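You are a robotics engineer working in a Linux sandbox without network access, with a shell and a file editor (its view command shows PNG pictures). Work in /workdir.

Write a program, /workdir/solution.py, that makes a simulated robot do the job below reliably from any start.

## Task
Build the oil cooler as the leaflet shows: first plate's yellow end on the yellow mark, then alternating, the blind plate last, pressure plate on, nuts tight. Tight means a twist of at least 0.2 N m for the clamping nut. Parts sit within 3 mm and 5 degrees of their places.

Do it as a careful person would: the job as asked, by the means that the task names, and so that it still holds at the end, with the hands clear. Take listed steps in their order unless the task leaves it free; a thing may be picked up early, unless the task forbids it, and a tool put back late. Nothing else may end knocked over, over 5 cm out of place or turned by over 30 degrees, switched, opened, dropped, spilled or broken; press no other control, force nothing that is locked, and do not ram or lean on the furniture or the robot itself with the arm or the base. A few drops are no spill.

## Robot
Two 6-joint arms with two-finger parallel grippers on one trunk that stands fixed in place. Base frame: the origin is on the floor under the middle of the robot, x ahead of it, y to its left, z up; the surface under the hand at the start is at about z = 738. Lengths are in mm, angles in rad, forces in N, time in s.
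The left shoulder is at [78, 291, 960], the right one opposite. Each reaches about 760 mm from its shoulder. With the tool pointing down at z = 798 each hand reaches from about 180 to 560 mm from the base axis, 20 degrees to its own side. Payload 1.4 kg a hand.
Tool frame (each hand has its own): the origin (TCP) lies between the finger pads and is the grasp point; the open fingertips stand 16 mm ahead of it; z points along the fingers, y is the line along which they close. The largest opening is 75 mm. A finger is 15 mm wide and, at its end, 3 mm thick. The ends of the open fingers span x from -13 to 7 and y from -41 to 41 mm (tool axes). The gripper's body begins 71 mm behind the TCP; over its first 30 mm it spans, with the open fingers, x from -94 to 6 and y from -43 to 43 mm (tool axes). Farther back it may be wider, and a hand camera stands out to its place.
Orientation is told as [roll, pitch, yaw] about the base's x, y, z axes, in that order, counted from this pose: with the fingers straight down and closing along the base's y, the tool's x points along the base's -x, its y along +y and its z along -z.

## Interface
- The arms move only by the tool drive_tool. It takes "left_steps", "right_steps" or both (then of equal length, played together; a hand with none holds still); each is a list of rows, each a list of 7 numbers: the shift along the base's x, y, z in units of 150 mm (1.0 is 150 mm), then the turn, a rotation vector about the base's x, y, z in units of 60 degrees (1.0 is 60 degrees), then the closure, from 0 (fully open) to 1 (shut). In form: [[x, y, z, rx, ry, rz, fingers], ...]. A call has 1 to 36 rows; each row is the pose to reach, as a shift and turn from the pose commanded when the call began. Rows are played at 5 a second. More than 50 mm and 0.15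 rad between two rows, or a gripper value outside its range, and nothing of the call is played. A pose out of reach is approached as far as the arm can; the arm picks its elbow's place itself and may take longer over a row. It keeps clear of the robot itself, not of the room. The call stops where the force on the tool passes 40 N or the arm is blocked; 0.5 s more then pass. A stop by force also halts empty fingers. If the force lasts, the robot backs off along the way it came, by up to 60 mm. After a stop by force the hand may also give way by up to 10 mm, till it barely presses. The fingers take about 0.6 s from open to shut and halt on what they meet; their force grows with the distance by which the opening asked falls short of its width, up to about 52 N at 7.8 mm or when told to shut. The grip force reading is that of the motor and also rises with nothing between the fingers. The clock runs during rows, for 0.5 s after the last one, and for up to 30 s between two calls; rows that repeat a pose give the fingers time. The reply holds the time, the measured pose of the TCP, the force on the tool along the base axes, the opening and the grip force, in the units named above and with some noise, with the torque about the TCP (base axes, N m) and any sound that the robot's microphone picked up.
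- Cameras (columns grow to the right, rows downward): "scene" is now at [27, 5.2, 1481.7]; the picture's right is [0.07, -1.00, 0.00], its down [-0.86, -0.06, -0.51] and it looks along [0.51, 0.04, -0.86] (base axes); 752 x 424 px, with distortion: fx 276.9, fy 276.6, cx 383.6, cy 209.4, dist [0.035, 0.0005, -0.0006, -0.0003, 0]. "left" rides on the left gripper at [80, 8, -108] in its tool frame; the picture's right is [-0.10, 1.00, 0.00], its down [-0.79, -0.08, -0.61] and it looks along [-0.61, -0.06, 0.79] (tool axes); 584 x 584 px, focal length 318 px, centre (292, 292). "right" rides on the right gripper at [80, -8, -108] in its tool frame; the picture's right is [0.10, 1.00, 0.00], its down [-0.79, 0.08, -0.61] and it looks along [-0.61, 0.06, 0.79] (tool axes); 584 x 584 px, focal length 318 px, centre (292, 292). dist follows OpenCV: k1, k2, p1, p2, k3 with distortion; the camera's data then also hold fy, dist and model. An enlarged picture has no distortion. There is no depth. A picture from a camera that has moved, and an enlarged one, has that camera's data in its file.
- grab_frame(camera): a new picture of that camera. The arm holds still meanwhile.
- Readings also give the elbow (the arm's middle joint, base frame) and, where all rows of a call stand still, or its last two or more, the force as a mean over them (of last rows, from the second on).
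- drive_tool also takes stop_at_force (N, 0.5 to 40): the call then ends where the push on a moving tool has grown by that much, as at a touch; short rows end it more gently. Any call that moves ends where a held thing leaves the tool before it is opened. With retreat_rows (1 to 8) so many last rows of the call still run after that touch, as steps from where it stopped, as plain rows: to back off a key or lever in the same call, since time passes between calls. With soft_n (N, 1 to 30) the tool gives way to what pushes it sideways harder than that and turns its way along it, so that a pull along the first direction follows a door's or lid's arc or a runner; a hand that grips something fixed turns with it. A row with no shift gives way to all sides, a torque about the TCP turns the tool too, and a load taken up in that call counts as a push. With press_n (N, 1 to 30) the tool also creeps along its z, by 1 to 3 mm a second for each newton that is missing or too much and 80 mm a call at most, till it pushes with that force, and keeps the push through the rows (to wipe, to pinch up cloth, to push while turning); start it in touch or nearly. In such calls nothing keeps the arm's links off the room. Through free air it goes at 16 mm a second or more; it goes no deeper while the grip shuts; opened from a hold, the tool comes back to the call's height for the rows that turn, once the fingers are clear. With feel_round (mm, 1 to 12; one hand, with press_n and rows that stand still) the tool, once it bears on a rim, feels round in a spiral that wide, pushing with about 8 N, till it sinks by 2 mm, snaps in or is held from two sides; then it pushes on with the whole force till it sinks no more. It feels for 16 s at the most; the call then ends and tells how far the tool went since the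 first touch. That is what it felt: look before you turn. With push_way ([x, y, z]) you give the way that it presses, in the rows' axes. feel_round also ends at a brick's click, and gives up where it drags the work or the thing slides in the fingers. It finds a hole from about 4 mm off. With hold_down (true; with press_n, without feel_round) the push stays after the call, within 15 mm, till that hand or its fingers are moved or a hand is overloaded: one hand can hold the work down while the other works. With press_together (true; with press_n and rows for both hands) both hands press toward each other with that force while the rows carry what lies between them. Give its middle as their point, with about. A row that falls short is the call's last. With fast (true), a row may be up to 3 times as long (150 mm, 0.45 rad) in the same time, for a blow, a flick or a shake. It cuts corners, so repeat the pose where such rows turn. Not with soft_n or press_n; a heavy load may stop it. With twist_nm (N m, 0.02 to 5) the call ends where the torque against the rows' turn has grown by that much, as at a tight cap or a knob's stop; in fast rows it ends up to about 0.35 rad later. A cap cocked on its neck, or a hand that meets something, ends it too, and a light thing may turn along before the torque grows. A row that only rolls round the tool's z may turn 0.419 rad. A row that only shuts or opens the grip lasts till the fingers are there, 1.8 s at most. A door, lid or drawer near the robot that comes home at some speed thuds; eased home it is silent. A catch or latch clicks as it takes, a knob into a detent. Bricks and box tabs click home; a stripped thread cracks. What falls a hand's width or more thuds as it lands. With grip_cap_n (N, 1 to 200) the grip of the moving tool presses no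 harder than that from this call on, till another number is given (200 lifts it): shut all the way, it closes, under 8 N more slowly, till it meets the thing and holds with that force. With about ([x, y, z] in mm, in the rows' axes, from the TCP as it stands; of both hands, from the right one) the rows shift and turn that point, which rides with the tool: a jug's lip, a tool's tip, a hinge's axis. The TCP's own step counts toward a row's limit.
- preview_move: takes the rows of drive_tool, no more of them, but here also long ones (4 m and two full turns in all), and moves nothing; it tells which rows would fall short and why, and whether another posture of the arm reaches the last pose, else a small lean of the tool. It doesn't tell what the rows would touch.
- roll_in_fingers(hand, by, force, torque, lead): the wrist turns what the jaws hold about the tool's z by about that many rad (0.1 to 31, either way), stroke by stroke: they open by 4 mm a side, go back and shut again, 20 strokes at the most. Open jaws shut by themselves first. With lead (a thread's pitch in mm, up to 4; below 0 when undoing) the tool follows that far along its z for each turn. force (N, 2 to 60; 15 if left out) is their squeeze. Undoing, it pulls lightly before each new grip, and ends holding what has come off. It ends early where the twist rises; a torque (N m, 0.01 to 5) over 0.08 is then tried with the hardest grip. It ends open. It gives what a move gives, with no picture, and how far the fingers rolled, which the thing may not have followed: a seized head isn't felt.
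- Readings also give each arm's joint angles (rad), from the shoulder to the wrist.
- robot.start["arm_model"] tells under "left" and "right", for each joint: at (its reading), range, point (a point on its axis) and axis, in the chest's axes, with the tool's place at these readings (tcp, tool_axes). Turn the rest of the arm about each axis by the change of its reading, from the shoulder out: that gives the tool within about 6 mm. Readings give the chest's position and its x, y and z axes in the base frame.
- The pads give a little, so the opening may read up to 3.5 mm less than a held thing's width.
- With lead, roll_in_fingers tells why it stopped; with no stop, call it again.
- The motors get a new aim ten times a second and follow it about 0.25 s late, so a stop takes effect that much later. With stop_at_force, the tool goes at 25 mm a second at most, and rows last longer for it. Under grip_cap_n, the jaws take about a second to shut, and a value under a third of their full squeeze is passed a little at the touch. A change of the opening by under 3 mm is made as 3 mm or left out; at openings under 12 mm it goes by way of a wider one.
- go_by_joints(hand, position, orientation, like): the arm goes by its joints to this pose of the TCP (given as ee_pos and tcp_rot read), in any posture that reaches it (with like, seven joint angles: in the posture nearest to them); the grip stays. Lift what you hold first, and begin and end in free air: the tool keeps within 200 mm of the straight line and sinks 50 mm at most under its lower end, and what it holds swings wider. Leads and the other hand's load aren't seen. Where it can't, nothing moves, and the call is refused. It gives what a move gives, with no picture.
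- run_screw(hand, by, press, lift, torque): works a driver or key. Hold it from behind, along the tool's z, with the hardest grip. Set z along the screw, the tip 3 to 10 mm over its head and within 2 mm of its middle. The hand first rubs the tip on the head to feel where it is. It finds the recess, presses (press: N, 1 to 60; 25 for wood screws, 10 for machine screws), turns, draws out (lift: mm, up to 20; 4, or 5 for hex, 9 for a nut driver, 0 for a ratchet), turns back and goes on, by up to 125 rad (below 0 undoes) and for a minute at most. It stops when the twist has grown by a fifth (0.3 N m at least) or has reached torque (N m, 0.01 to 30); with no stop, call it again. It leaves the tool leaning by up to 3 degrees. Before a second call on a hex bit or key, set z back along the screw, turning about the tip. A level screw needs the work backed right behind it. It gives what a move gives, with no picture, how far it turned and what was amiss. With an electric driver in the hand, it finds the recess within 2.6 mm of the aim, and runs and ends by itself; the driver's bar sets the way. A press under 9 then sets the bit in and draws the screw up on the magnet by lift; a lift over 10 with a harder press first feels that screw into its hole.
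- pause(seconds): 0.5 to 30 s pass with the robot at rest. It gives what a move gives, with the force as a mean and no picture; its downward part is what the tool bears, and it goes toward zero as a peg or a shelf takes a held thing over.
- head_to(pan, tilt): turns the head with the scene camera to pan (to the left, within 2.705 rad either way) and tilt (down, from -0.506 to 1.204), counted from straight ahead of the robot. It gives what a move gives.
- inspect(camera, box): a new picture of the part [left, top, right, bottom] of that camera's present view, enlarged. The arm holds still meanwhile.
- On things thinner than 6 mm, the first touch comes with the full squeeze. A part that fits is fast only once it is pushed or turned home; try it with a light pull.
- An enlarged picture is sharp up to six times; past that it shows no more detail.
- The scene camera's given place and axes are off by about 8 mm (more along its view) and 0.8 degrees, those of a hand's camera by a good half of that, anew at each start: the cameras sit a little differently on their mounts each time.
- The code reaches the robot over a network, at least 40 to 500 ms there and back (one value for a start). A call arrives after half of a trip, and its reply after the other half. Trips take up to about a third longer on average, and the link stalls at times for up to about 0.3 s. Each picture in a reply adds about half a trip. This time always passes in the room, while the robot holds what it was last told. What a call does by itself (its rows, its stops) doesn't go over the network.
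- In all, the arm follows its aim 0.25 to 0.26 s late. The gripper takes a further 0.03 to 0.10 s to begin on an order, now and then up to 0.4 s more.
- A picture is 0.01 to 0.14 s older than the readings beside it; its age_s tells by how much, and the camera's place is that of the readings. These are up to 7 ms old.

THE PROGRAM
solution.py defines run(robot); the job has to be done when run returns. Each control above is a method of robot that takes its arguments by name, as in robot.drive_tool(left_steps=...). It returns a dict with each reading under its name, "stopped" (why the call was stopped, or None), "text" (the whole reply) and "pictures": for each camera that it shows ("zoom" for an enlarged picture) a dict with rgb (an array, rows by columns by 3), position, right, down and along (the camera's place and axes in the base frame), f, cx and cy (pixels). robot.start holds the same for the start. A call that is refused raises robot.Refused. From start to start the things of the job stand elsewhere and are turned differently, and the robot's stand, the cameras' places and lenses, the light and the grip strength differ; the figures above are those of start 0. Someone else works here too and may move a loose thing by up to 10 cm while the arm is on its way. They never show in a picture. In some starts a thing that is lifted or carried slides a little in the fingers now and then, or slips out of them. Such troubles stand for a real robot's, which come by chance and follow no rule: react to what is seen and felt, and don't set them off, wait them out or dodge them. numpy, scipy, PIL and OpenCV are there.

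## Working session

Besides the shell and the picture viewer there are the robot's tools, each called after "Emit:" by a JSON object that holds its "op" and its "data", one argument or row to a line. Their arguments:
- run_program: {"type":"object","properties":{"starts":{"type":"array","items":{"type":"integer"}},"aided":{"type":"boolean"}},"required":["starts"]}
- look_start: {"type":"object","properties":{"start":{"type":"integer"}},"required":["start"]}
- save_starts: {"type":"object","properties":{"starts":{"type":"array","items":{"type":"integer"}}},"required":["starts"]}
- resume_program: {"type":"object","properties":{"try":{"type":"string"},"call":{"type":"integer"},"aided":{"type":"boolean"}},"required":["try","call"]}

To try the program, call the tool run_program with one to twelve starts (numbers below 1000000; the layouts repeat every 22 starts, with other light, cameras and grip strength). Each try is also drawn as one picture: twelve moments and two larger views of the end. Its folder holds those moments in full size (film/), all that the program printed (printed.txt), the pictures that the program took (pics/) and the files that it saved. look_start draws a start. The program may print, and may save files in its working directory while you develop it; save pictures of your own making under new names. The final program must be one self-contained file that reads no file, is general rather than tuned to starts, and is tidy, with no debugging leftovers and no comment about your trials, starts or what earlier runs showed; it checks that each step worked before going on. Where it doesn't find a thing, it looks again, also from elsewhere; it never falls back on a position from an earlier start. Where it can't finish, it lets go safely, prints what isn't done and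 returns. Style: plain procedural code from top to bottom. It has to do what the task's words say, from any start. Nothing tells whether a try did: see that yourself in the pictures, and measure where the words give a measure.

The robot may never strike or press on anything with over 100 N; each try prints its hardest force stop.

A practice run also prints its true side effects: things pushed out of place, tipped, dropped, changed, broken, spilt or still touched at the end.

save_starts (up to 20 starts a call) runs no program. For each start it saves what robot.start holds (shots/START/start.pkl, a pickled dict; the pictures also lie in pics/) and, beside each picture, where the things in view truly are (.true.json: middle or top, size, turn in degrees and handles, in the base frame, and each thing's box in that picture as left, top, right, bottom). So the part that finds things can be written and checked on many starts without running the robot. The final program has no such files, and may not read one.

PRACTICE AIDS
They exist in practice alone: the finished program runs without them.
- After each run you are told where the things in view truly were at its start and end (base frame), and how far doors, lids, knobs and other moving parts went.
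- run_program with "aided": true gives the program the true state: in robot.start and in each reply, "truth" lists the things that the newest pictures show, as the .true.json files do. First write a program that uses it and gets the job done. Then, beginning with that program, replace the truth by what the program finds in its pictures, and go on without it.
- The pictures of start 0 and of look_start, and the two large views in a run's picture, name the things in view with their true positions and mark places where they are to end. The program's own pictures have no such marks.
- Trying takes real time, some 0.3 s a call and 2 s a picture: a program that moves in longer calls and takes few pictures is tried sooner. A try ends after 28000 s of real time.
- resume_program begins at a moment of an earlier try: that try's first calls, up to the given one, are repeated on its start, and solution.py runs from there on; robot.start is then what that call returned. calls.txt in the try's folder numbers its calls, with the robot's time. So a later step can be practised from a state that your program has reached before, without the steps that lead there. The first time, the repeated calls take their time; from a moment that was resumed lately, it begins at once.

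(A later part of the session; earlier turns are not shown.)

```bash
cd /workdir && cat src/a_geometry.py src/b_vision.py
```

```text
"""Builds the plate oil cooler: eight channel plates, the blind plate, the pressure plate and four nuts.

Lengths are in mm and poses are 4 x 4 matrices. A part's frame lies in the middle of its top face, with x toward its
yellow end and z up. The arms are first calibrated against the cooler's base; after that every part is found with the
head camera, measured again with the hand camera, and checked once it has been put in place.
"""
import contextlib
import functools
import itertools

import cv2
import numpy as np
from numpy.linalg import inv, norm
from scipy.optimize import least_squares
from scipy.spatial.transform import Rotation

SIDE = {"left": 1.0, "right": -1.0}
OTHER = {"left": "right", "right": "left"}
DOWN = np.diag([-1.0, 1.0, -1.0])
DEG = np.pi / 180
TIP = 12.3                  # fingertips ahead of the TCP
DROOP = np.array([0, 0.004, 0.007, 0, 0, 0])      # of the joints behind their motors, under the arm's weight
BASE_HEIGHT = 52.0          # top of the cooler's base over the table
RAIL_HEIGHT = 14.0
PLATE_ON_RAILS = 16.0       # top of a plate's sheet over the table
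PLATE_STEP = 4.0
COVER_THICKNESS = 8.0
NUT_HEIGHT = 16.0
KNURL_HEIGHT = 12.0         # the nut's wide upper part; a narrower collar is under it
KNURL_RADIUS = 12.8
COLLAR_RADIUS = 8.7
COVER_TOP = 9 * PLATE_STEP + COVER_THICKNESS
PIN_HEIGHT = 64.0
STUD_HEIGHT = 57.2
ON_TIPS = {"plate": PIN_HEIGHT + 2, "cover": PIN_HEIGHT + COVER_THICKNESS, "nut": STUD_HEIGHT + NUT_HEIGHT}
PINS = [(89.0, 0.0), (-89.0, 0.0)]
STUDS = [(52.0, 37.0), (-52.0, -37.0), (-52.0, 37.0), (52.0, -37.0)]
BODIES = {"plate": [((-95, -29, -2), (95, 29, 2))],       # the boxes that a part fills, by two corners each
          "cover": [((-107, -48, -COVER_THICKNESS), (107, 48, 0)), ((-20, -7, 0), (20, 7, 26))],
          "nut": [((-12, -12, -NUT_HEIGHT), (12, 12, 0))]}

world = {}                  # the robot, the base's pose, the head camera's correction, the parts seen last
arms = {}                   # for each hand: its readings, its commanded pose and its calibration


# ---------------------------------------------------------------- geometry

def rot(vector):
    return cv2.Rodrigues(np.array(vector, float))[0]


def rotvec(R):
    return Rotation.from_matrix(R).as_rotvec()


def rx(angle):
    return rot([angle, 0, 0])


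def ry(angle):
    return rot([0, angle, 0])


def rz(angle):
    return rot([0, 0, angle])


def pose(place=(0, 0, 0), R=np.eye(3)):
    T = np.eye(4)
    T[:3, :3], T[:3, 3] = R, place
    return T


def raised(T, height):
    return pose([0, 0, height]) @ T


def heading(T):
    return np.arctan2(T[1, 0], T[0, 0])


def levelled(T):
    return pose(T[:3, 3], rz(heading(T)))


def apply(T, points):
    return np.asarray(points, float) @ T[:3, :3].T + T[:3, 3]


def nudge(T, change):
    return T @ pose(change[:3], rot(change[3:]))


def gap(A, B):
    """The shift and turn that lead from A to B, in A's axes."""
    D = inv(A) @ B
    return np.r_[D[:3, 3], rotvec(D[:3, :3])]


def corners(low, high):
    return list(itertools.product(*zip(low, high)))


def tilt_of(T):
    return np.arccos(np.clip(T[2, 2], -1, 1))


def resting_nut(spot, R):
    """The pose of a nut with the axes R that touches the floor, with the middle of its knurl over a spot there."""
    rims = [(KNURL_RADIUS, 0), (KNURL_RADIUS, KNURL_HEIGHT), (COLLAR_RADIUS, NUT_HEIGHT)]
    height = max(radius * np.sin(tilt_of(R)) + depth * R[2, 2] for radius, depth in rims)
    return pose(np.add(spot, [*R[:2, 2] * KNURL_HEIGHT / 2, height]), R)


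def unit(vectors):
    return vectors / (norm(vectors, axis=-1, keepdims=True) + 1e-12)


def forward(hand, q):
    """The tool's pose for six joint angles."""
    s, forearm = SIDE[hand], 1.811 - q[1] - q[2]
    pitch = ry(q[1] + q[2] + q[3] - np.pi)
    R = pitch @ rx(s * (q[4] - np.pi / 2)) @ rz(s * q[5]) @ DOWN
    wrist = [20 + 264 * np.sin(q[1]) + 252.2 * np.cos(forearm), 0, 264 * np.cos(q[1]) + 252.2 * np.sin(forearm)]
    return pose([60, 300 * s, 960], rz(-s * q[0])) @ pose(wrist - 74 * pitch[:, 2] + R @ [44, 0, 166.3], R)


def inverse(hand, T):
    """The joint angles for a pose of the tool, and how many mm the arm could stretch further."""
    s, R = SIDE[hand], T[:3, :3]
    wrist = T[:3, 3] - R @ [44, 0, 166.3] - [60, 300 * s, 960]
    azimuth = np.arctan2(wrist[1], wrist[0])
    M = rz(-azimuth) @ R @ DOWN
    pitch, lean, roll = np.arctan2(M[0, 2], M[2, 2]), -np.arcsin(M[1, 2]), np.arctan2(M[1, 0], M[1, 1])
    out, up = np.hypot(wrist[0], wrist[1]) - 20 + 74 * np.sin(pitch), wrist[2] + 74 * np.cos(pitch)
    span = np.hypot(out, up)
    bend = np.arccos(np.clip((span ** 2 - 264 ** 2 - 252.2 ** 2) / (2 * 264 * 252.2), -1, 1))
    rise = np.arctan2(up, out) + np.arctan2(252.2 * np.sin(bend), 264 + 252.2 * np.cos(bend))
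    shoulder, elbow = np.pi / 2 - rise, 1.811 - np.pi / 2 + bend
    q = [-s * azimuth, shoulder, elbow, pitch + np.pi - shoulder - elbow, np.pi / 2 + s * lean, s * roll]
    return np.array(q), 516.2 - span


@functools.cache
def alignment(hand):
    """For a rad of offset in each joint, the shift and turn of the whole arm that best make up for it at the work."""
    moves, errors = [], []
    for corner in corners((300, 150 * SIDE[hand], 800), (450, 450 * SIDE[hand], 1000)):
        q = inverse(hand, pose(corner, DOWN))[0]
        *moved, place = [forward(hand, q + step)[:3, 3] for step in np.eye(7, 6) / 1e4]
        moves.append(np.c_[np.eye(3), np.cross(np.eye(3), place).T])
        errors.append((place - moved).T * 1e4)
    return np.linalg.lstsq(np.vstack(moves), np.vstack(errors), rcond=None)[0]


def offsets_at(hand, read):
    """How far the joints truly stand from their readings.

    Their own offsets show little in the TCP's place, as if the arm had been aligned with the work afterward. A
    stretched arm cannot bend enough for that, so there the offsets show more."""
    own, T = arms[hand]["offsets"], forward(hand, read)
    step = (inverse(hand, nudge(pose(), alignment(hand) @ own / 1e3) @ T)[0] - inverse(hand, T)[0]) * 1e3
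    return own + DROOP + step / max(1, np.abs(step).max() / 0.16)


def as_read(hand, q):
    """The readings at which the joints truly stand at q."""
    read = q
    for _ in range(3):
        read = q - offsets_at(hand, read)
    return read


def reserves(hand, T):
    """How far a pose lies within the arm's stretch, the wrist's bend and its roll; below zero it is out of reach."""
    q, stretch = inverse(hand, T)
    read = as_read(hand, q) if stretch > 0 else q
    wrist = [1.48, 2.02] - np.maximum(np.abs(read), np.abs(q) - 0.04)[[3, 5]]
    return stretch - 64.5 * max(0.22, 0.28 + q[2] - read[2]) ** 2, *200 * wrist


def spare_reach(hand, T):
    return min(reserves(hand, T))


# ---------------------------------------------------------------- edge models of the parts

BLUE, YELLOW, LINE, DARK, ANY = range(5)    # what lies on the inner side of an edge


def stroke(points, kind, z=0.0, wall=0, step=4.0):
    """Samples along a polyline with its inside on the left: place, direction, kind, whether a wall drops from it."""
    points = np.array([list(p) + [z] * (3 - len(p)) for p in points], float)
    rows = []
    for a, b in zip(points[:-1], points[1:]):
        n = max(1, int(norm(b - a) / step))
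        rows += [[*(a + (b - a) * (i + 0.5) / n), *unit(b - a), kind, wall] for i in range(n)]
    return np.array(rows)


def circle(x, y, z, radius, kind, n=12, way=1, wall=0):
    angles = np.arange(n) * 2 * np.pi / n
    return np.array([[x + radius * c, y + radius * s, z, -s * way, c * way, 0, kind, wall]
                     for c, s in zip(np.cos(angles), np.sin(angles))])


def shape(edges, posts=(), boxes=()):
    """A model: edge samples, round posts (x, y, profile by radius and height) and boxes that hide things."""
    return dict(edges=np.vstack(edges), posts=posts, boxes=boxes)


def base_shape(top=None, with_top=True):
    """The cooler's base. A top part, given as (kind, pose), hides what is under it and may lend its own edges."""
    edges = [stroke([(84, 50), (-105, 50), (-110, 45), (-110, -45), (-105, -50), (84, -50)], BLUE, wall=1, step=5),
             stroke([(84, -50), (84, 50)], BLUE),
             stroke([(84, -50), (110, -50), (110, 50), (84, 50)], YELLOW, wall=1)]
    edges += [circle(x, y, PIN_HEIGHT, 1.5, ANY, 6) for x, y in PINS]
    edges += [circle(x, y, STUD_HEIGHT, 2.15, ANY, 6) for x, y in STUDS]
    posts = [(x, y, [(4.4, 20), (4.4, 52), (1.5, PIN_HEIGHT)]) for x, y in PINS]
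    posts += [(x, y, [(4, 25), (4, 53), (2.15, STUD_HEIGHT)]) for x, y in STUDS]
    if top is None:
        return shape(edges + [circle(x, y, 0, 7.2, BLUE, 10, -1) for x in (67, -67) for y in (14.5, -14.5)], posts)
    kind, T = top
    if with_top:
        own = SHAPES["fitted cover" if kind == "cover" else kind]["edges"]
        edges.append(np.c_[apply(T, own[:, :3]), own[:, 3:6] @ T[:3, :3].T, own[:, 6:]])
    (low, high), *handle = BODIES[kind]
    boxes = [((*low[:2], -1), (*high[:2], T[2, 3] - 1.5))] + [np.add(box, [0, 0, T[2, 3]]) for box in handle]
    boxes += [((x - 12, y - 12, 0), (x + 12, y + 12, STUD_HEIGHT + 5)) for x, y in world["studs taken"]]
    return shape(edges, posts, boxes)


def plate_shape():
    gasket = [(0, -26), (53.3, -26), (53.3, -8), (60.3, -1), (79.5, 6), (79.5, 20), (74, 26), (0, 26)]
    end = [(78, -29), (91, -29), (95, -25), (95, -5.4), (83.6, -5.4), (83.6, 5.4), (95, 5.4), (95, 25), (91, 29),
           (78, 29)]
    return shape([stroke(gasket, LINE, 0.8), stroke([(-x, y) for x, y in gasket], LINE, 0.8),
                  circle(67, -14.5, 0.8, 9.7, LINE, 16), circle(-67, -14.5, 0.8, 9.7, LINE, 16),
                  stroke([(56, 24), (56, -3)], YELLOW), stroke([(56, -29)] + end + [(56, 29)], YELLOW, wall=1),
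                  stroke([(-x, -y) for x, y in end], ANY, wall=1)])


def cover_shape(fitted):
    """The pressure plate. Once it is fitted, its holes are filled and its lower rim stands out."""
    rims = [s * np.array([(-103, -48), (103, -48), (107, -44), (107, 44), (103, 48)]) for s in (1, -1)]
    edges = [stroke(rim, BLUE, wall=1, step=5) for rim in rims]
    if fitted:
        return shape(edges + [stroke(1.001 * rim, ANY, -COVER_THICKNESS, step=5) for rim in rims])
    edges += [circle(x, y, 0, 4.85, BLUE, way=-1) for x, y in PINS]
    return shape(edges + [circle(x, y, 0, 4.4, BLUE, way=-1) for x, y in STUDS])


def nut_shape(pic, T):
    """A nut at T as this picture shows it: the outlines of its knurl and collar, and the face that is in view."""
    eye, edges = apply(inv(T), pic["pose"][:3, 3]), []
    for radius, end in ((KNURL_RADIUS, 0), (COLLAR_RADIUS, -NUT_HEIGHT)):
        rims = np.vstack([circle(0, 0, z, radius, ANY, int(3 * radius))[:, :3] for z in (end, -KNURL_HEIGHT)])
        hull = cv2.convexHull(np.float32(project(pic, T, rims)), returnPoints=False).ravel()
        edges.append(stroke(rims[np.r_[hull, hull[0]]], ANY, step=2))
    if eye[2] > -KNURL_HEIGHT:
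        collar = edges[1][:, :3]
        passing = collar - (eye - collar) * (KNURL_HEIGHT + collar[:, 2:]) / (eye - collar)[:, 2:]
        edges[1] = edges[1][norm(passing[:, :2], axis=1) > KNURL_RADIUS + 2]
    if abs(unit(eye)[2]) > 0.2:
        way, face, mouth = (1, 0, 0) if eye[2] > 0 else (-1, -KNURL_HEIGHT, 1 - NUT_HEIGHT)
        rim = circle(0, 0, face, KNURL_RADIUS, ANY, 38)
        edges += [rim[rim[:, :2] @ unit(eye[:2]) > 2], circle(0, 0, mouth, 4.2, DARK, 24, way)]
    return shape(edges)


def finger_shape(opening):
    """The outline of both fingers as their own camera sees it, in the tool's frame."""
    rim = [(-31, 0, -22.3), (-25, 0, -12.3), (-18, 0, -2.3), (-10, 0, 7.7), (-3, 0, 14), (7, 0, 14), (7, 1.7, 14),
           (7, 6, -12.3), (7, 17.5, -42.3)]
    return shape([stroke([(x, s * (opening / 2 + y), z) for x, y, z in rim][::-s], DARK, step=1.5) for s in (1, -1)])


SHAPES = {"plate": plate_shape(), "cover": cover_shape(False), "fitted cover": cover_shape(True),
          "bore": shape([circle(0, 0, 0, 4.3, DARK, 48)])}


# ---------------------------------------------------------------- fitting models to pictures

def pixels(pic, points):
    """Where points, given in the camera's frame, lie in the picture."""
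    return points[..., :2] / np.maximum(points[..., 2:], 1.0) * pic["f"] + [pic["cx"] - 0.5, pic["cy"] - 0.5]


def project(pic, T, points):
    return pixels(pic, apply(inv(pic["pose"]) @ T, points))


def sample(image, at):
    at = at.astype(np.float32)
    return cv2.remap(image, at[..., 0], at[..., 1], cv2.INTER_LINEAR, borderMode=cv2.BORDER_REPLICATE)


def camera_pose(picture):
    axes = np.stack([picture["right"], picture["down"], picture["along"]], 1)
    return pose(picture["position"], Rotation.from_matrix(axes).as_matrix())


def prepare(picture, T):
    """A picture taken from the pose T, with a mask of the pixels that can be used."""
    free = np.zeros(picture["rgb"].shape[:2], np.uint8)
    free[2:-2, 2:-2] = 1
    return dict(picture, pose=T, free=free, image=cv2.GaussianBlur(picture["rgb"].astype(np.float32), (0, 0), 0.6))


def mask_out(pic, T, points):
    """The picture without what a convex body at T hides."""
    hull = cv2.convexHull(np.clip(project(pic, T, points), -5000, 5000).round().astype(np.int32))
    free = cv2.fillConvexPoly(pic["free"].copy(), hull, 0)
    return dict(pic, free=cv2.polylines(free, [hull], True, 0, 6))


def mask_gripper(pic, tool, opening):
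    for s in (1, -1):
        for part in ([(6, 0, TIP), (6, 2, TIP), (-5, 0, TIP), (-12, 0, 6), (6, 6, -14), (-27, 0, -14)],
                     [(6, 6, -14), (6, 0, -14), (-27, 0, -14), (6, 27, -56), (6, 0, -56), (-60, 0, -50)]):
            pic = mask_out(pic, tool, [(x, s * (opening / 2 + y), z) for x, y, z in part])
    return mask_out(pic, tool, corners((-94, -68, -110), (10, 68, -54)))


def visible_edges(model, eye):
    rows = [model["edges"]]
    for x, y, profile in model["posts"]:
        side = unit(np.array([y - eye[1], eye[0] - x]))
        rows += [stroke([(*((x, y) + s * radius * side), z) for radius, z in profile], ANY, step=3) for s in (1, -1)]
    edges = np.vstack(rows)
    for box in model["boxes"]:
        ray = unit(eye - edges[:, :3]) + 1e-9
        near, far = np.sort([(corner - edges[:, :3]) / ray for corner in np.array(box)], axis=0)
        edges = edges[far.min(1) < np.maximum(near.max(1), 0)]
    return edges


def match(pic, model, T, reach):
    """For the samples of a model at T (camera frame): place, normal, nearest fitting edge pixel and its weight."""
    eye = inv(T)[:3, 3]
    edges = visible_edges(model, eye)
    at = pixels(pic, apply(T, edges[:, :3]))
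    seen = sample(pic["free"], at[None])[0] > 0
    if seen.sum() < max(20, 0.2 * len(edges)):
        return None
    edges, at = edges[seen], at[seen]
    points, way, kind = edges[:, :3], edges[:, 3:6], edges[:, 6]
    outward = np.cross(way, [0, 0, 1.0])
    along = pixels(pic, apply(T, points + way)) - at
    normal = unit(along)[:, ::-1] * [-1, 1]
    width = np.abs(np.sum((pixels(pic, apply(T, points + outward)) - at) * normal, 1))
    across = np.where(kind == LINE, np.maximum(1.7 * width + 0.3, 1.3), 1.0)[:, None, None] * normal[:, None]
    steps = np.arange(-reach - 0.5, reach + 0.6, 0.5)
    line = at[:, None] + steps[:, None] * normal[:, None]
    inner, middle, outer = [sum(sample(pic["image"], line + k * across + j * along[:, None]) for j in (-0.7, 0, 0.7)) / 3
                            for k in (-1, 0, 1)]
    change = inner - outer
    bluer = change[..., 2] - change[..., 0]
    walled = ((edges[:, 7] > 0) & (np.sum(outward * unit(eye - points), 1) > 0.08))[:, None]
    contrast = np.choose(kind.astype(int)[:, None], [
        np.where(walled, change[..., 2], bluer), np.where(walled, change[..., 0], -bluer),
        np.minimum(inner.max(2), outer.max(2)) - middle.max(2), -change.mean(2), norm(change, axis=2) / 1.7])
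    contrast = contrast / (middle.mean((1, 2))[:, None] + 15)
    a, b, c = contrast[:, :-2], contrast[:, 1:-1], contrast[:, 2:]
    merit = np.where((b >= a) & (b > c) & (b > 0.04), b / (np.abs(b) + 0.3), 0) * np.exp(-(steps[1:-1] / reach) ** 2)
    best = np.arange(len(edges)), merit.argmax(1)
    a, b, c, found = a[best], b[best], c[best], merit[best] > 0
    offset = steps[1:-1][best[1]] + np.where(found, 0.25 * (c - a) / np.maximum(2 * b - a - c, 1e-6), 0)
    return points, normal, at + normal * offset[:, None], found * np.clip(b / 0.15, 0, 1)


def fit(pic, model, guess, slack, reaches=(12, 8, 5, 3, 2, 2)):
    """Pulls a model from its guessed pose onto the picture's edges; gives its pose and the share of edges found."""
    first = T = inv(pic["pose"]) @ guess
    prior = np.diag(1 / np.square(slack))
    for reach in reaches:
        matched = match(pic, model, T, reach)
        if matched is None:
            return guess, 0.0
        points, normal, found, weight = matched
        for _ in range(4):
            P = apply(T, points)
            miss = np.sum((found - pixels(pic, P)) * normal, 1)
            slope = np.c_[normal, -np.sum(normal * P[:, :2], 1) / P[:, 2]] * pic["f"] / P[:, 2:] @ T[:3, :3]
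            J = np.c_[slope, np.cross(points, slope)]
            w = weight / (1 + (miss / (0.35 * reach)) ** 2) ** 2 / (0.5 * reach) ** 2
            T = nudge(T, np.linalg.solve(J.T @ (J * w[:, None]) + prior, J.T @ (w * miss) + prior @ gap(T, first)))
    return pic["pose"] @ T, float(np.mean(weight * (np.abs(miss) < 0.5 * reaches[-1])))


def best_fit(pic, model, guesses, slack, reaches=(12, 8, 5, 3, 2, 2)):
    """The best of the fits from several guesses; it stops at the first one that is beyond doubt."""
    best = None, -1.0
    for guess in guesses:
        best = max(best, fit(pic, model, guess, slack, reaches), key=lambda result: result[1])
        if best[1] > 0.85:
            break
    return best


def along_sight(pic, T, height):
    """T moved along the line of sight until it lies that much higher."""
    sight = pic["pose"][:3, 3] - T[:3, 3]
    return pose(sight * height / sight[2]) @ T


def from_above(pic, T, half, scale):
    """The picture laid onto the plane z = 0 of T, rows along y and columns along x, and which of it is in view."""
    x, y = np.meshgrid(*[np.arange(-int(h / scale), int(h / scale) + 1) * scale for h in half])
    at = project(pic, T, np.dstack([x, y, 0 * x]))
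    blur = 0.4 * scale * pic["f"] / norm(T[:3, 3] - pic["pose"][:3, 3])
    return sample(cv2.GaussianBlur(pic["image"], (0, 0), blur), at), sample(pic["free"], at)


def peaks(score, scale, count, apart):
    """The highest separate cells of a map from above, and their shifts from its middle."""
    score, found = score.astype(np.float32), []
    while len(found) < count and score.max() > 0:
        row, col = np.unravel_index(score.argmax(), score.shape)
        found.append(((row, col), [(col - score.shape[1] // 2) * scale, (row - score.shape[0] // 2) * scale, 0]))
        cv2.circle(score, (int(col), int(row)), int(apart / scale), 0, -1)
    return found


def search(pic, model, T, radius, turns, count=1, scale=1.5):
    """The likeliest poses of a flat part in the plane of T, within radius (x, y) of it and at the given turns."""
    size = int(125 / scale)
    top, free = from_above(pic, T, np.add(radius, 125), scale)
    level = cv2.GaussianBlur(top.mean(2), (0, 0), 5) + 15
    gy, gx = np.gradient(cv2.GaussianBlur(top[..., 2] - top[..., 0], (0, 0), 0.7)) / level
    strength = np.hypot(gx, gy) + 0.1
    line = cv2.morphologyEx(top.max(2), cv2.MORPH_BLACKHAT, np.ones((5, 5))) / level
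    line = line / (line + 0.3)
    maps = [cv2.GaussianBlur((m * free).astype(np.float32), (0, 0), 1.3)
            for m in (gx / strength, gy / strength, 2 * (line - cv2.GaussianBlur(line, (0, 0), 4)))]
    edges = model["edges"][model["edges"][:, 6] != ANY]
    sign = (edges[:, 6] == BLUE) * 1.0 - (edges[:, 6] == YELLOW)
    scores = []
    for turn in turns:
        points, way = edges[:, :3] @ rz(turn).T, edges[:, 3:6] @ rz(turn).T
        cells = tuple(np.round(points[:, 1::-1] / scale).astype(int).T + size)
        total = 0
        for image, weight in zip(maps, (-way[:, 1] * sign, way[:, 0] * sign, edges[:, 6] == LINE)):
            if weight.any():
                stamp = np.zeros((2 * size + 1, 2 * size + 1), np.float32)
                np.add.at(stamp, cells, weight)
                total = total + cv2.matchTemplate(image, stamp, cv2.TM_CCORR)
        scores.append(total)
    which = np.argmax(scores, 0)
    return [T @ pose(shift, rz(turns[which[cell]])) for cell, shift in peaks(np.max(scores, 0), scale, count, 30)]


def search_bores(pic, T, radius, count):
    """Places in the plane of T where an even, brass-coloured ring surrounds a black hole."""
    top, free = from_above(pic, T, np.add(radius, 12), 1.0)
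    distance = np.hypot(*np.mgrid[-12:13, -12:13])

    def mean(image, low, high):
        band = ((distance >= low) & (distance <= high)).astype(np.float32)
        return cv2.filter2D(image, -1, band / band.sum())

    ring = mean(top, 6.5, 10.5)
    spread = np.sqrt(np.maximum(mean(top ** 2, 6.5, 10.5) - ring ** 2, 0).sum(2))
    score = 0.7 - (mean(top[..., 0], 0, 2.5) + 1.5 * spread + 3) / (ring[..., 0] + 3)
    score *= (ring[..., 2] < 0.75 * ring[..., 0]) & (mean(free.astype(np.float32), 0, 10.5) > 0.9)
    return [T @ pose(shift) for _, shift in peaks(score, 1.0, count, 20)]


def search_brass(pic, T, radius, count):
    """Places in the plane of T of patches as small as a nut that are more strongly coloured than their surroundings."""
    size = KNURL_RADIUS * pic["f"] / norm(T[:3, 3] - pic["pose"][:3, 3])
    red, _, blue = cv2.split(cv2.GaussianBlur(pic["image"], (0, 0), 0.1 * size))
    patches = cv2.morphologyEx((red - blue) / (red + blue + 10), cv2.MORPH_TOPHAT, np.ones((int(3 * size),) * 2))
    score, free = from_above(dict(pic, image=cv2.GaussianBlur(patches, (0, 0), 0.55 * size)), T, radius, 1.0)
    summits = score == cv2.dilate(score, np.ones((9, 9)))
    return [T @ pose(shift) for _, shift in peaks((score - 0.03) * summits * free, 1.0, count, 15)]


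def find_nut(pic, around, radius):
    """A nut that lies as the pose `around` does, within a radius of it: its pose and the quality of the fit.

    Its outline has to follow edges and to enclose brass, since the glints on the knurl make stronger edges still."""
    if "traits" not in pic:
        logs = np.log(pic["image"] + 15)
        gy, gx = np.gradient(logs, axis=(0, 1))
        slopes = ((gx + 1j * gy) ** 2).sum(2) / ((gx ** 2 + gy ** 2).sum(2) + 0.01) * pic["free"]
        pic["traits"] = cv2.GaussianBlur(np.dstack([slopes.real, slopes.imag, logs[..., 1] - logs[..., 2]]), (0, 0), 1)
    edges, steps = nut_shape(pic, around)["edges"], np.arange(-radius, radius + 0.1, 0.8)
    shifts = np.array(list(itertools.product(steps, steps, (0,))))
    c, s = unit(project(pic, around, edges[:, :3] + edges[:, 3:6]) - project(pic, around, edges[:, :3])).T
    at = project(pic, pose(), apply(around, edges[:, :3]) + shifts[:, None])
    rim = at[:, cv2.convexHull(np.float32(at[0]), returnPoints=False).ravel()]
    inward = 0.12 * (rim.mean(1, keepdims=True) - rim)
    on, inside, outside = [sample(pic["traits"], places) for places in (at, rim + inward, rim - inward)]
    aligned = on[..., 0] * (s * s - c * c) - on[..., 1] * 2 * c * s
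    brassier = np.clip((inside - outside)[..., 2] / 0.25, -1, 1)
    T = pose(shifts[np.argmax(aligned.mean(1) + brassier.mean(1))]) @ around
    slack = [10, 10, 2] + [0.01] * 3 if abs(around[2, 2]) > 0.99 else [3] * 3 + [0.2] * 3
    for reaches in ((4, 3), (3, 2, 2)):
        T, quality = fit(pic, nut_shape(pic, T), T, slack, reaches)
    return T, quality


def is_blind(pic, T):
    """Whether the plate at T lacks the ports that a channel plate has inside its gasket."""
    port, slack = shape([circle(0, 0, 0, 7.2, ANY, 24)]), (0.7, 0.7, 0.1, 0.001, 0.001, 0.001)
    return all(fit(pic, port, T @ pose([x, 14.5, 0]), slack, (3, 2, 2))[1] < 0.6 for x in (67, -67))


def find_lying(pic, kind, around, radius, turns, count):
    """Plates or covers near the plane of the pose `around`, as (pose, quality)."""
    model, found = SHAPES[kind], []
    for T in search(pic, model, around, radius, turns, count):
        guesses = [along_sight(pic, T, height) for height in (0, 4, -4, -14)]
        flat = best_fit(pic, model, guesses, (20, 20, 6, 0.008, 0.008, 0.1), (8, 5, 3, 2, 2))
        guesses = [flat[0]] + [T @ pose(R=ry(slope)) for slope in (0, 0.15, -0.15)] if flat[1] < 0.85 else []
        leaning = best_fit(pic, model, guesses, (20, 20, 15, 0.2, 0.2, 0.1), (12, 8, 8, 5, 3, 2, 2))
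        found.append(leaning if leaning[1] > flat[1] + 0.07 else flat)
    return found
```

```bash
cd /workdir && cat src/c_motion.py src/d_looking.py
```

```text
# ---------------------------------------------------------------- moving the arms

FRICTION = np.array([0.0055, 0.013, 0.007, 0.0045, 0.005, 0.0045])     # how far each joint trails its command
STIFFNESS = np.array([80.0, 80.0, 80.0, 10.0, 10.0, 10.0])             # N m per rad of each joint
LEVER = np.array([480.0, 520.0, 330.0, 240.0, 170.0, 90.0])            # mm at the work per rad of each joint
PLAY = 0.0024                                                          # of the first joint, behind its motor
WEIGHTS = {"plate": 0.5, "cover": 4.2, "nut": 0.4}


class Trouble(Exception):
    """A step did not go as it should have."""


class Unseen(Trouble):
    """A camera did not find what it was to look at."""


class Missing(Trouble):
    """The part that comes next is not among those seen."""


class Moved(Trouble):
    """A part does not lie where the grip that was chosen can take it."""


def play_left(turned):
    """The share of the first joint's lag that remains after a turn: a quick swing takes most of it up."""
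    return 0.3 if abs(turned) > 1.5 * DEG else 1.0


def keep_pose(hand, T):
    arm = arms[hand]
    turned = inverse(hand, T)[0][0] - inverse(hand, arm.get("read", T))[0][0]
    arm.update(read=T, play=np.clip(arm["play"] - turned, -PLAY, PLAY) * play_left(turned))


def keep_readings(reply):
    for hand, arm in arms.items():
        R = Rotation.from_euler("xyz", reply[hand + "_tcp_rot"]).as_matrix() @ DOWN
        keep_pose(hand, pose(reply[hand + "_ee_pos"], R))
        arm.update(opening=reply[hand + "_gripper_width"], torque=np.array(reply[hand + "_torque"]))


def readings(hand):
    return inverse(hand, arms[hand]["read"])[0] + [arms[hand]["play"], 0, 0, 0, 0, 0]


def joints(hand):
    return readings(hand) + offsets_at(hand, readings(hand))


def tool_pose(hand):
    """Where the tool truly is, by the readings and the calibration."""
    return forward(hand, joints(hand))


def between(A, B, step=30.0, turn=0.12):
    """Poses along the straight way from A to B, without A."""
    shift, spin = B[:3, 3] - A[:3, 3], rotvec(B[:3, :3] @ A[:3, :3].T)
    n = max(1, int(np.ceil(max(norm(shift) / step, norm(spin) / turn))))
    return [pose(A[:3, 3] + shift * k / n, rot(spin * k / n) @ A[:3, :3]) for k in range(1, n + 1)]


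def command(hand, aims, **options):
    """Plays commanded poses; tells why the robot stopped, or None."""
    arm = arms[hand]
    pace = 2 if options.get("fast") else 1
    aims = [T for A, B in zip([arm["aim"]] + aims, aims) for T in between(A, B, 48, 0.148 * pace)]
    for first in range(0, len(aims), 36):
        part, now = aims[first:first + 36], arm["aim"]
        rows = [[*(T[:3, 3] - now[:3, 3]) / 150, *rotvec(T[:3, :3] @ now[:3, :3].T) / (60 * DEG), arm["closure"]]
                for T in part]
        reply = world["robot"].drive_tool(**{hand + "_steps": np.round(rows, 6).tolist()}, **options)
        keep_readings(reply)
        arm["aim"] = part[-1]
        if reply["stopped"] or "out of reach" in reply["text"]:
            note("STOPPED", hand, reply["text"])  #dbg
            arm["aim"] = arm["read"]
            return reply["stopped"] or "the pose was not reached"
    return None


def sag(hand, q):
    """How far the joints give way to each newton that hangs from the fingertips."""
    heights = [apply(forward(hand, q + step), [0, 0, TIP])[2] for step in np.eye(7, 6) / 1000]
    return (heights[6] - np.array(heights[:6])) / STIFFNESS


def follow(hand, path, **options):
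    """Takes the tool along true poses, leading each joint by its friction and its load."""
    arm = arms[hand]
    start = passed = joints(hand)
    way, aims = np.zeros(6), []
    for T in path:
        q = inverse(hand, T)[0]
        moves = np.abs(q - passed) * LEVER > 0.4
        way = np.where(moves, np.sign(q - passed) * [play_left(2 * (q - passed)[0]), 1, 1, 1, 1, 1], way)
        passed = np.where(moves, q, passed)
        aims.append(forward(hand, as_read(hand, q) + arm["bias"] + FRICTION * way - arm["load"] * sag(hand, q)))
    stopped = command(hand, aims, **options)
    trace("follow", hand=hand, start=start, q=q, end=joints(hand), bias=arm["bias"].copy(), way=way, n=len(path), load=arm["load"])  #dbg
    if stopped:
        raise Trouble(f"the {hand} arm was stopped: {stopped}")
    return (q - joints(hand)) * np.abs(way)


def glide(hand, path):
    """Follows a path through free air, and learns from how far the joints end short of it."""
    arm, short = arms[hand], follow(hand, path)
    arm["bias"] = np.clip(arm["bias"] + 0.15 * np.clip(short, -0.012, 0.012), -0.025, 0.025)


def move(hand, T, step=30.0):
    glide(hand, between(tool_pose(hand), T, step))


def miss(hand, T):
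    """How far the tool is off T: sideways, in height, and by its turn at 50 mm from the TCP."""
    now = tool_pose(hand)
    return np.array([norm((now - T)[:2, 3]), abs((now - T)[2, 3]), 50 * norm(gap(now, T)[3:])])


def settle(hand, T, within=(1.0, 1.5, 0.7), tries=8):
    """Goes to T through free air and corrects until the tool rests there."""
    for _ in range(tries):
        if np.all(miss(hand, T) < within):
            return
        move(hand, T, 15.0)


def set_fingers(hand, opening):
    arm = arms[hand]
    arm["closure"] = 1 - opening / 75
    command(hand, [arm["aim"]] * 2)


def facing(yaw, tilt=0.0):
    """The tool's axes: turned by yaw from straight down, and tilted about the closing line, camera down for tilt < 0."""
    return rz(yaw) @ DOWN @ ry(tilt)


def within_reach(hand, T, pivot=None):
    """T, brought within the arm's reach: leaned about the pivot if there is one, else drawn toward the shoulder."""
    inward = unit(np.array([60 - T[0, 3], 300 * SIDE[hand] - T[1, 3], 0]))
    for step in range(150):
        stretch, bend, _ = reserves(hand, T)
        if bend < 0 or (stretch < 0 and pivot is not None and step < 30):
            about = pose(T[:3, 3] if pivot is None else pivot)
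            T = about @ pose(R=rot(0.5 * DEG * np.cross([0, 0, 1], inward))) @ inv(about) @ T
        elif stretch < 0:
            T = pose(max(1, -stretch) * inward) @ T
        else:
            break
    return T


def travel(hand, goal, height):
    """Rises to the height, crosses over there by the way that the wrist can turn, and sinks to the goal."""
    now = tool_pose(hand)
    A, B = [within_reach(hand, raised(T, max(0, height - T[2, 3]))) for T in (now, goal)]
    yaw_a, yaw_b = [SIDE[hand] * (q[5] - q[0]) for q in (inverse(hand, A)[0], inverse(hand, B)[0])]
    lean_a, lean_b = rz(-yaw_a) @ A[:3, :3], rz(-yaw_b) @ B[:3, :3]
    shift, spin = B[:3, 3] - A[:3, 3], rotvec(lean_b @ lean_a.T)
    n = 1 + int(max(norm(shift) / 40, np.hypot(yaw_b - yaw_a, norm(spin)) / 0.135))
    across = [pose(A[:3, 3] + k * shift, rz(yaw_a + k * (yaw_b - yaw_a)) @ rot(k * spin) @ lean_a)
              for k in np.arange(1, n + 1) / n]
    glide(hand, [within_reach(hand, T) for T in between(now, A) + [A] + across + between(B, goal)])


def parking_pose(hand):
    return pose([190, 530 * SIDE[hand], 1005], DOWN)


def is_parked(hand):
    return norm((tool_pose(hand) - parking_pose(hand))[:3, 3]) < 50


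def park(hand):
    if not is_parked(hand):
        travel(hand, parking_pose(hand), 980)


# ---------------------------------------------------------------- looking and calibrating

def zoom_box(pic, place, width):
    """The part of a picture that shows so many mm around a place."""
    rows, cols = pic["rgb"].shape[:2]
    depth = apply(inv(pic["pose"]), place)[2]
    half = min(pic["f"] * width / depth, cols) / 2 * np.array([1, rows / cols])
    middle = np.clip(project(pic, pose(), place), half, [cols, rows] - half)
    return [int(round(edge)) for edge in (*(middle - half), *(middle + half))]


def fetch_picture(camera, box=None):
    robot = world["robot"]
    reply = robot.grab_frame(camera=camera) if box is None else robot.inspect(camera=camera, box=box)
    return next(iter(reply["pictures"].values()))


def scene_picture(place, width):
    picture = fetch_picture("scene", zoom_box(world["scene"], place, width))
    return prepare(picture, world["scene"]["pose"])


def hand_picture(hand, box=None):
    arm = arms[hand]
    picture = fetch_picture(hand, box)
    keep_pose(hand, camera_pose(picture) @ inv(arm["given mount"]))
    tool = tool_pose(hand)
    return mask_gripper(prepare(picture, tool @ arm["mount"]), tool, arm["opening"])


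def viewpoint(hand, place, R, distance, above=0.25):
    """The tool's pose with axes R from which its camera sees a place, so many rad above the picture's middle."""
    mount = arms[hand]["mount"]
    seen = apply(mount, distance * np.array([0, -np.sin(above), np.cos(above)]))
    return within_reach(hand, pose(place - R @ seen, R), place)


def find_base():
    """Finds the cooler's base with the head camera and levels that camera by it."""
    model = base_shape()
    for pan, tilt in ((0.0, 1.0), (0.25, 0.9), (-0.25, 0.9)):
        keep_readings(world["robot"].head_to(pan=pan, tilt=tilt))
        world["robot"].pause(seconds=0.5)
        picture = fetch_picture("scene")
        world["scene"] = prepare(picture, camera_pose(picture))
        middle = pose([500, 0, 738 + BASE_HEIGHT])
        pic = scene_picture(middle[:3, 3], 1100)
        guesses = search(pic, model, middle, (180, 400), np.arange(0, 360, 4) * DEG, 3, 2.5)
        rough, _ = best_fit(pic, model, guesses, (20, 20, 20, 0.02, 0.02, 0.1))
        pic = scene_picture(rough[:3, 3], 400)
        guesses = [along_sight(pic, levelled(rough), height) for height in (0, -15, 15)]
        base, quality = best_fit(pic, model, guesses, (20, 20, 20, 0.03, 0.03, 0.1))
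        if quality > 0.72:
            world["base"], world["base in scene"] = levelled(base), inv(pic["pose"]) @ base
            return
    raise Trouble("the cooler's base was not found")


def measure_mount(hand):
    """Finds how the camera sits on the hand from the outline of the open fingers."""
    arm = arms[hand]
    pic = prepare(fetch_picture(hand), arm["given mount"])
    guesses = [pose([0, y, z]) for z in (4, -6, 14) for y in (0, -6, 6)]
    tool, quality = best_fit(pic, finger_shape(arm["opening"]), guesses, (6, 6, 8, 0.008, 0.008, 0.008),
                             (20, 12, 8, 5, 3, 2, 2))
    note("fingers", hand, gap(pose(), tool), quality)  #dbg
    if quality > 0.6:
        arm["mount"] = inv(tool) @ arm["given mount"]
        arm["fingers"].append(inv(arm["mount"])[:3, 3])


def solve_calibration(views, first_base):
    """Fits the base's pose, the joints' offsets and the cameras' mounts to all views of the base."""
    def adopt(x):
        world["base"] = nudge(first_base, [*x[:3], 0, 0, x[3]])
        for arm, part in zip(arms.values(), x[4:].reshape(2, 12)):
            arm["offsets"], arm["mount"] = part[:6], nudge(arm["given mount"], part[6:])

    def misfit(x):
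        adopt(x * spread)
        seen = [gap(world["base"], forward(hand, q + offsets_at(hand, q)) @ arms[hand]["mount"] @ base)
                / [0.8, 0.8, 0.5, 0.003, 0.003, 0.003] for hand, q, base in views]
        fingers = [apply(arm["mount"], tcp) / 0.2 for arm in arms.values() for tcp in arm["fingers"]]
        return np.concatenate([x] + seen + fingers)

    spread = np.array([15, 15, 15, 0.015] + ([0.02] * 3 + [0.05, 0.05, 0.03] + [5] * 3 + [0.01] * 3) * 2)
    result = least_squares(misfit, np.zeros(28))
    adopt(result.x * spread)
    note("calibration", np.abs(result.fun[28:]).max(), world["base"][:3, 3], [(a["offsets"] / DEG, gap(a["given mount"], a["mount"])[:3], [apply(a["mount"], t) for t in a["fingers"]]) for a in arms.values()])  #dbg
    world["table"] = world["base"][2, 3] - BASE_HEIGHT
    world["scene"]["pose"] = world["base"] @ inv(world["base in scene"])


def calibrate():
    """Each hand looks at the base from several sides."""
    first_base, model, views = world["base"], base_shape(), []
    stations = [(-20, 10, 0, 330), (-30, -15, 0, 340), (-90, -10, 0, 310), (-120, -15, 30, 310), (-90, 0, 30, 340),
                (-60, -15, 15, 340), (60, 15, 30, 320), (30, 15, 30, 310)]
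    for hand, s in SIDE.items():
        for yaw, tilt, pitch, distance in stations:
            base, R = world["base"], ry(-pitch * DEG) @ facing(s * yaw * DEG, tilt * DEG)
            travel(hand, viewpoint(hand, base[:3, 3], R, distance), base[2, 3] + 130)
            if len(arms[hand]["fingers"]) < 2:
                measure_mount(hand)
            pic = hand_picture(hand)
            guesses = itertools.chain([base], (T for height in (0, -20, 20, -40, 40) for T in search(
                pic, model, raised(base, height), (80, 80), np.arange(-12, 13, 2) * DEG, 1, 2.5)))
            seen, quality = best_fit(pic, model, guesses, (30, 30, 30, 0.1, 0.1, 0.1), (16, 12, 8, 8, 5, 3, 2, 2))
            note("view", hand, quality, gap(base, seen))  #dbg
            if quality > 0.75:
                views.append((hand, readings(hand), inv(pic["pose"]) @ seen))
                solve_calibration(views, first_base)
        if sum(view[0] == hand for view in views) < 3:
            raise Trouble(f"the {hand} hand's camera did not find the base")
        park(hand)


def views_by_hand():
    """Each hand looks behind the cooler and over its own side of the table."""
    base, views = world["base"], []
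    for hand, s in SIDE.items():
        for x, y, yaw, tilt, distance in ((100, 0, -80, 15, 320), (0, 330, 0, 10, 400)):
            middle = pose([base[0, 3] + x, base[1, 3] + s * y, world["table"]])
            goal = viewpoint(hand, middle[:3, 3], facing(s * yaw * DEG, tilt * DEG), distance)
            travel(hand, within_reach(hand, raised(goal, max(0, base[2, 3] + 110 - goal[2, 3]))), base[2, 3] + 130)
            views.append((middle, hand_picture(hand)))
        park(hand)
    return views


def is_on_cooler(pic, T):
    """Whether a plate or cover that was seen at T is one on the cooler; its distance may have been misjudged."""
    base, top = world["base"], world["top"][1][2, 3] if world["top"] else 0
    heights, half = (range(0, 80, 10), (110, 45)) if T[2, 3] > base[2, 3] - 10 else ([top], (20, 20))
    return any(np.all(np.abs(gap(base, along_sight(pic, T, base[2, 3] + up - T[2, 3]))[:2]) < half) for up in heights)


def survey(by_hand=False):
    """Finds the loose parts with the head camera, and with the hands' too if asked; gives the pictures."""
    for hand in SIDE:
        park(hand)
    middles = [pose([500, world["base"][1, 3] + side, world["table"]]) for side in (0, 340, -340)]
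    views = [(middle, scene_picture(middle[:3, 3], 780)) for middle in middles]
    views += views_by_hand() if by_hand else []
    world["parts"] = {"plate": [], "cover": [], "nut": []}
    for kind, height, turns, count in (("plate", PLATE_ON_RAILS, np.arange(0, 360, 5) * DEG, 10),
                                       ("cover", COVER_THICKNESS, np.arange(0, 180, 4) * DEG, 3)):
        seen = [(quality, T, pic) for middle, pic in views
                for T, quality in find_lying(pic, kind, raised(middle, height), (280, 340), turns, count)
                if quality > 0.7]
        for _, T, pic in sorted(seen, key=lambda sight: -sight[0]):
            known = any(norm(T[:3, 3] - part["pose"][:3, 3]) < 15 for part in world["parts"][kind])
            if not known and not is_on_cooler(pic, T):
                world["parts"][kind].append(dict(pose=T, blind=kind == "plate" and is_blind(pic, T)))
    survey_nuts(views)
    note("SURVEY", [(kind, [(p["pose"], p["blind"]) for p in parts]) for kind, parts in world["parts"].items()], world["studs taken"])  #dbg
    return [pic for _, pic in views]


def nut_sightings(views):
    """Spots on the table or on the fitted cover where there may be a nut, the likeliest first."""
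    floors = [(middle, pic, (230, 220)) for middle, pic in views]
    if world["top"] and world["top"][0] == "cover":
        floors.insert(0, (raised(world["base"], COVER_TOP), views[0][1], (110, 55)))
    for finder, height in ((search_bores, NUT_HEIGHT), (search_brass, 10)):
        for floor, pic, radius in floors:
            yield from ((raised(T, -height)[:3, 3], pic) for T in finder(pic, raised(floor, height), radius, 6))


def survey_nuts(views):
    """Looks closely at each sighting until all nuts are found, and notes which of them are on studs."""
    attitudes = [rz(yaw * DEG) @ ry(tilt * DEG) for tilt in (0, 180, 90, 20, 160, 45, 135, 68, 112)
                 for yaw in range(0, 360, 20 if tilt % 180 else 360)]
    nuts, world["studs taken"] = [], []
    for spot, pic in nut_sightings(views):
        if any(norm(T[:2, 3] - spot[:2]) < 18 for T, _ in nuts):
            continue
        if norm(pic["pose"][:3, 3] - spot) > 600:
            pic = scene_picture(spot, 380)
        best = None, 0.0
        for R in attitudes:
            if best[1] < 0.88:
                best = max(best, find_nut(pic, resting_nut(spot, R), 12), key=lambda nut: nut[1])
        note("sighting", spot, *best)  #dbg
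        if best[1] > 0.65 and all(norm((best[0] - T)[:3, 3]) > 8 for T, _ in nuts):
            nuts.append(best)
        if sum(quality > 0.78 for _, quality in nuts) == len(STUDS):
            break
    for T, _ in sorted(nuts, key=lambda nut: -nut[1])[:len(STUDS)]:
        under = [stud for stud in STUDS if norm(gap(world["base"], T)[:2] - stud) < 11 and tilt_of(T) < 25 * DEG]
        world["studs taken"] += under
        if not under:
            world["parts"]["nut"].append(dict(pose=T, blind=False))


def map_clutter(pics):
    """Notes how much room to leave over the plates' rails and over other bright things, such as racks and leaflets.

    There are two maps: one leaves a margin around these things, the other none."""
    def disc(cells):
        return cv2.getStructuringElement(cv2.MORPH_ELLIPSE, (cells, cells))

    middle, green = pose([500, world["base"][1, 3], world["table"] + 30]), 0
    for pic in pics:
        for to_block, half in obstacles():
            pic = mask_out(pic, inv(to_block), corners(-half - 6, half + 6))
        top, free = from_above(pic, middle, (320, 760), 2.0)
        green = np.maximum(green, top[..., 1] * free)
    bright = cv2.morphologyEx(np.uint8(green > 1.4 * np.median(green[green > 0])), cv2.MORPH_CLOSE, disc(15))
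    cv2.drawContours(bright, cv2.findContours(bright, cv2.RETR_EXTERNAL, cv2.CHAIN_APPROX_NONE)[0], -1, 1, -1)
    bright = cv2.morphologyEx(bright, cv2.MORPH_OPEN, disc(19))
    heights = 175.0 * cv2.erode(bright, disc(11))
    for part, x in itertools.product(world["parts"]["plate"], (55, -55)):
        ends = (apply(inv(middle) @ part["pose"], [(x, -44, 0), (x, 44, 0)])[:, :2] + (320, 760)) / 2
        heights = np.maximum(heights, cv2.polylines(0 * heights, [np.int32(ends.round())], False, RAIL_HEIGHT, 8))
    maps = [np.float32(np.pad(np.maximum(heights, 40 * grow(bright, disc(7))), 1)) for grow in (cv2.dilate, cv2.erode)]
    world["clutter"] = middle[:2, 3] - (322, 762), *maps
    cv2.imwrite("clutter.png", np.uint8(np.dstack([green, green, np.maximum(green, 255 * (heights > 0))])))  #dbg


def begin(robot):
    world.update({"robot": robot, "top": None, "studs taken": []})
    for hand in SIDE:
        arms[hand] = dict(offsets=np.zeros(6), bias=np.zeros(6), play=0.0, load=0.0, closure=0.0, fingers=[], grip=None,
                          failed=[])
    keep_readings(robot.start)
    for hand, arm in arms.items():
        arm["aim"], arm["view"] = arm["read"], robot.start["pictures"][hand]
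        arm["given mount"] = arm["mount"] = inv(arm["read"]) @ camera_pose(arm["view"])
```

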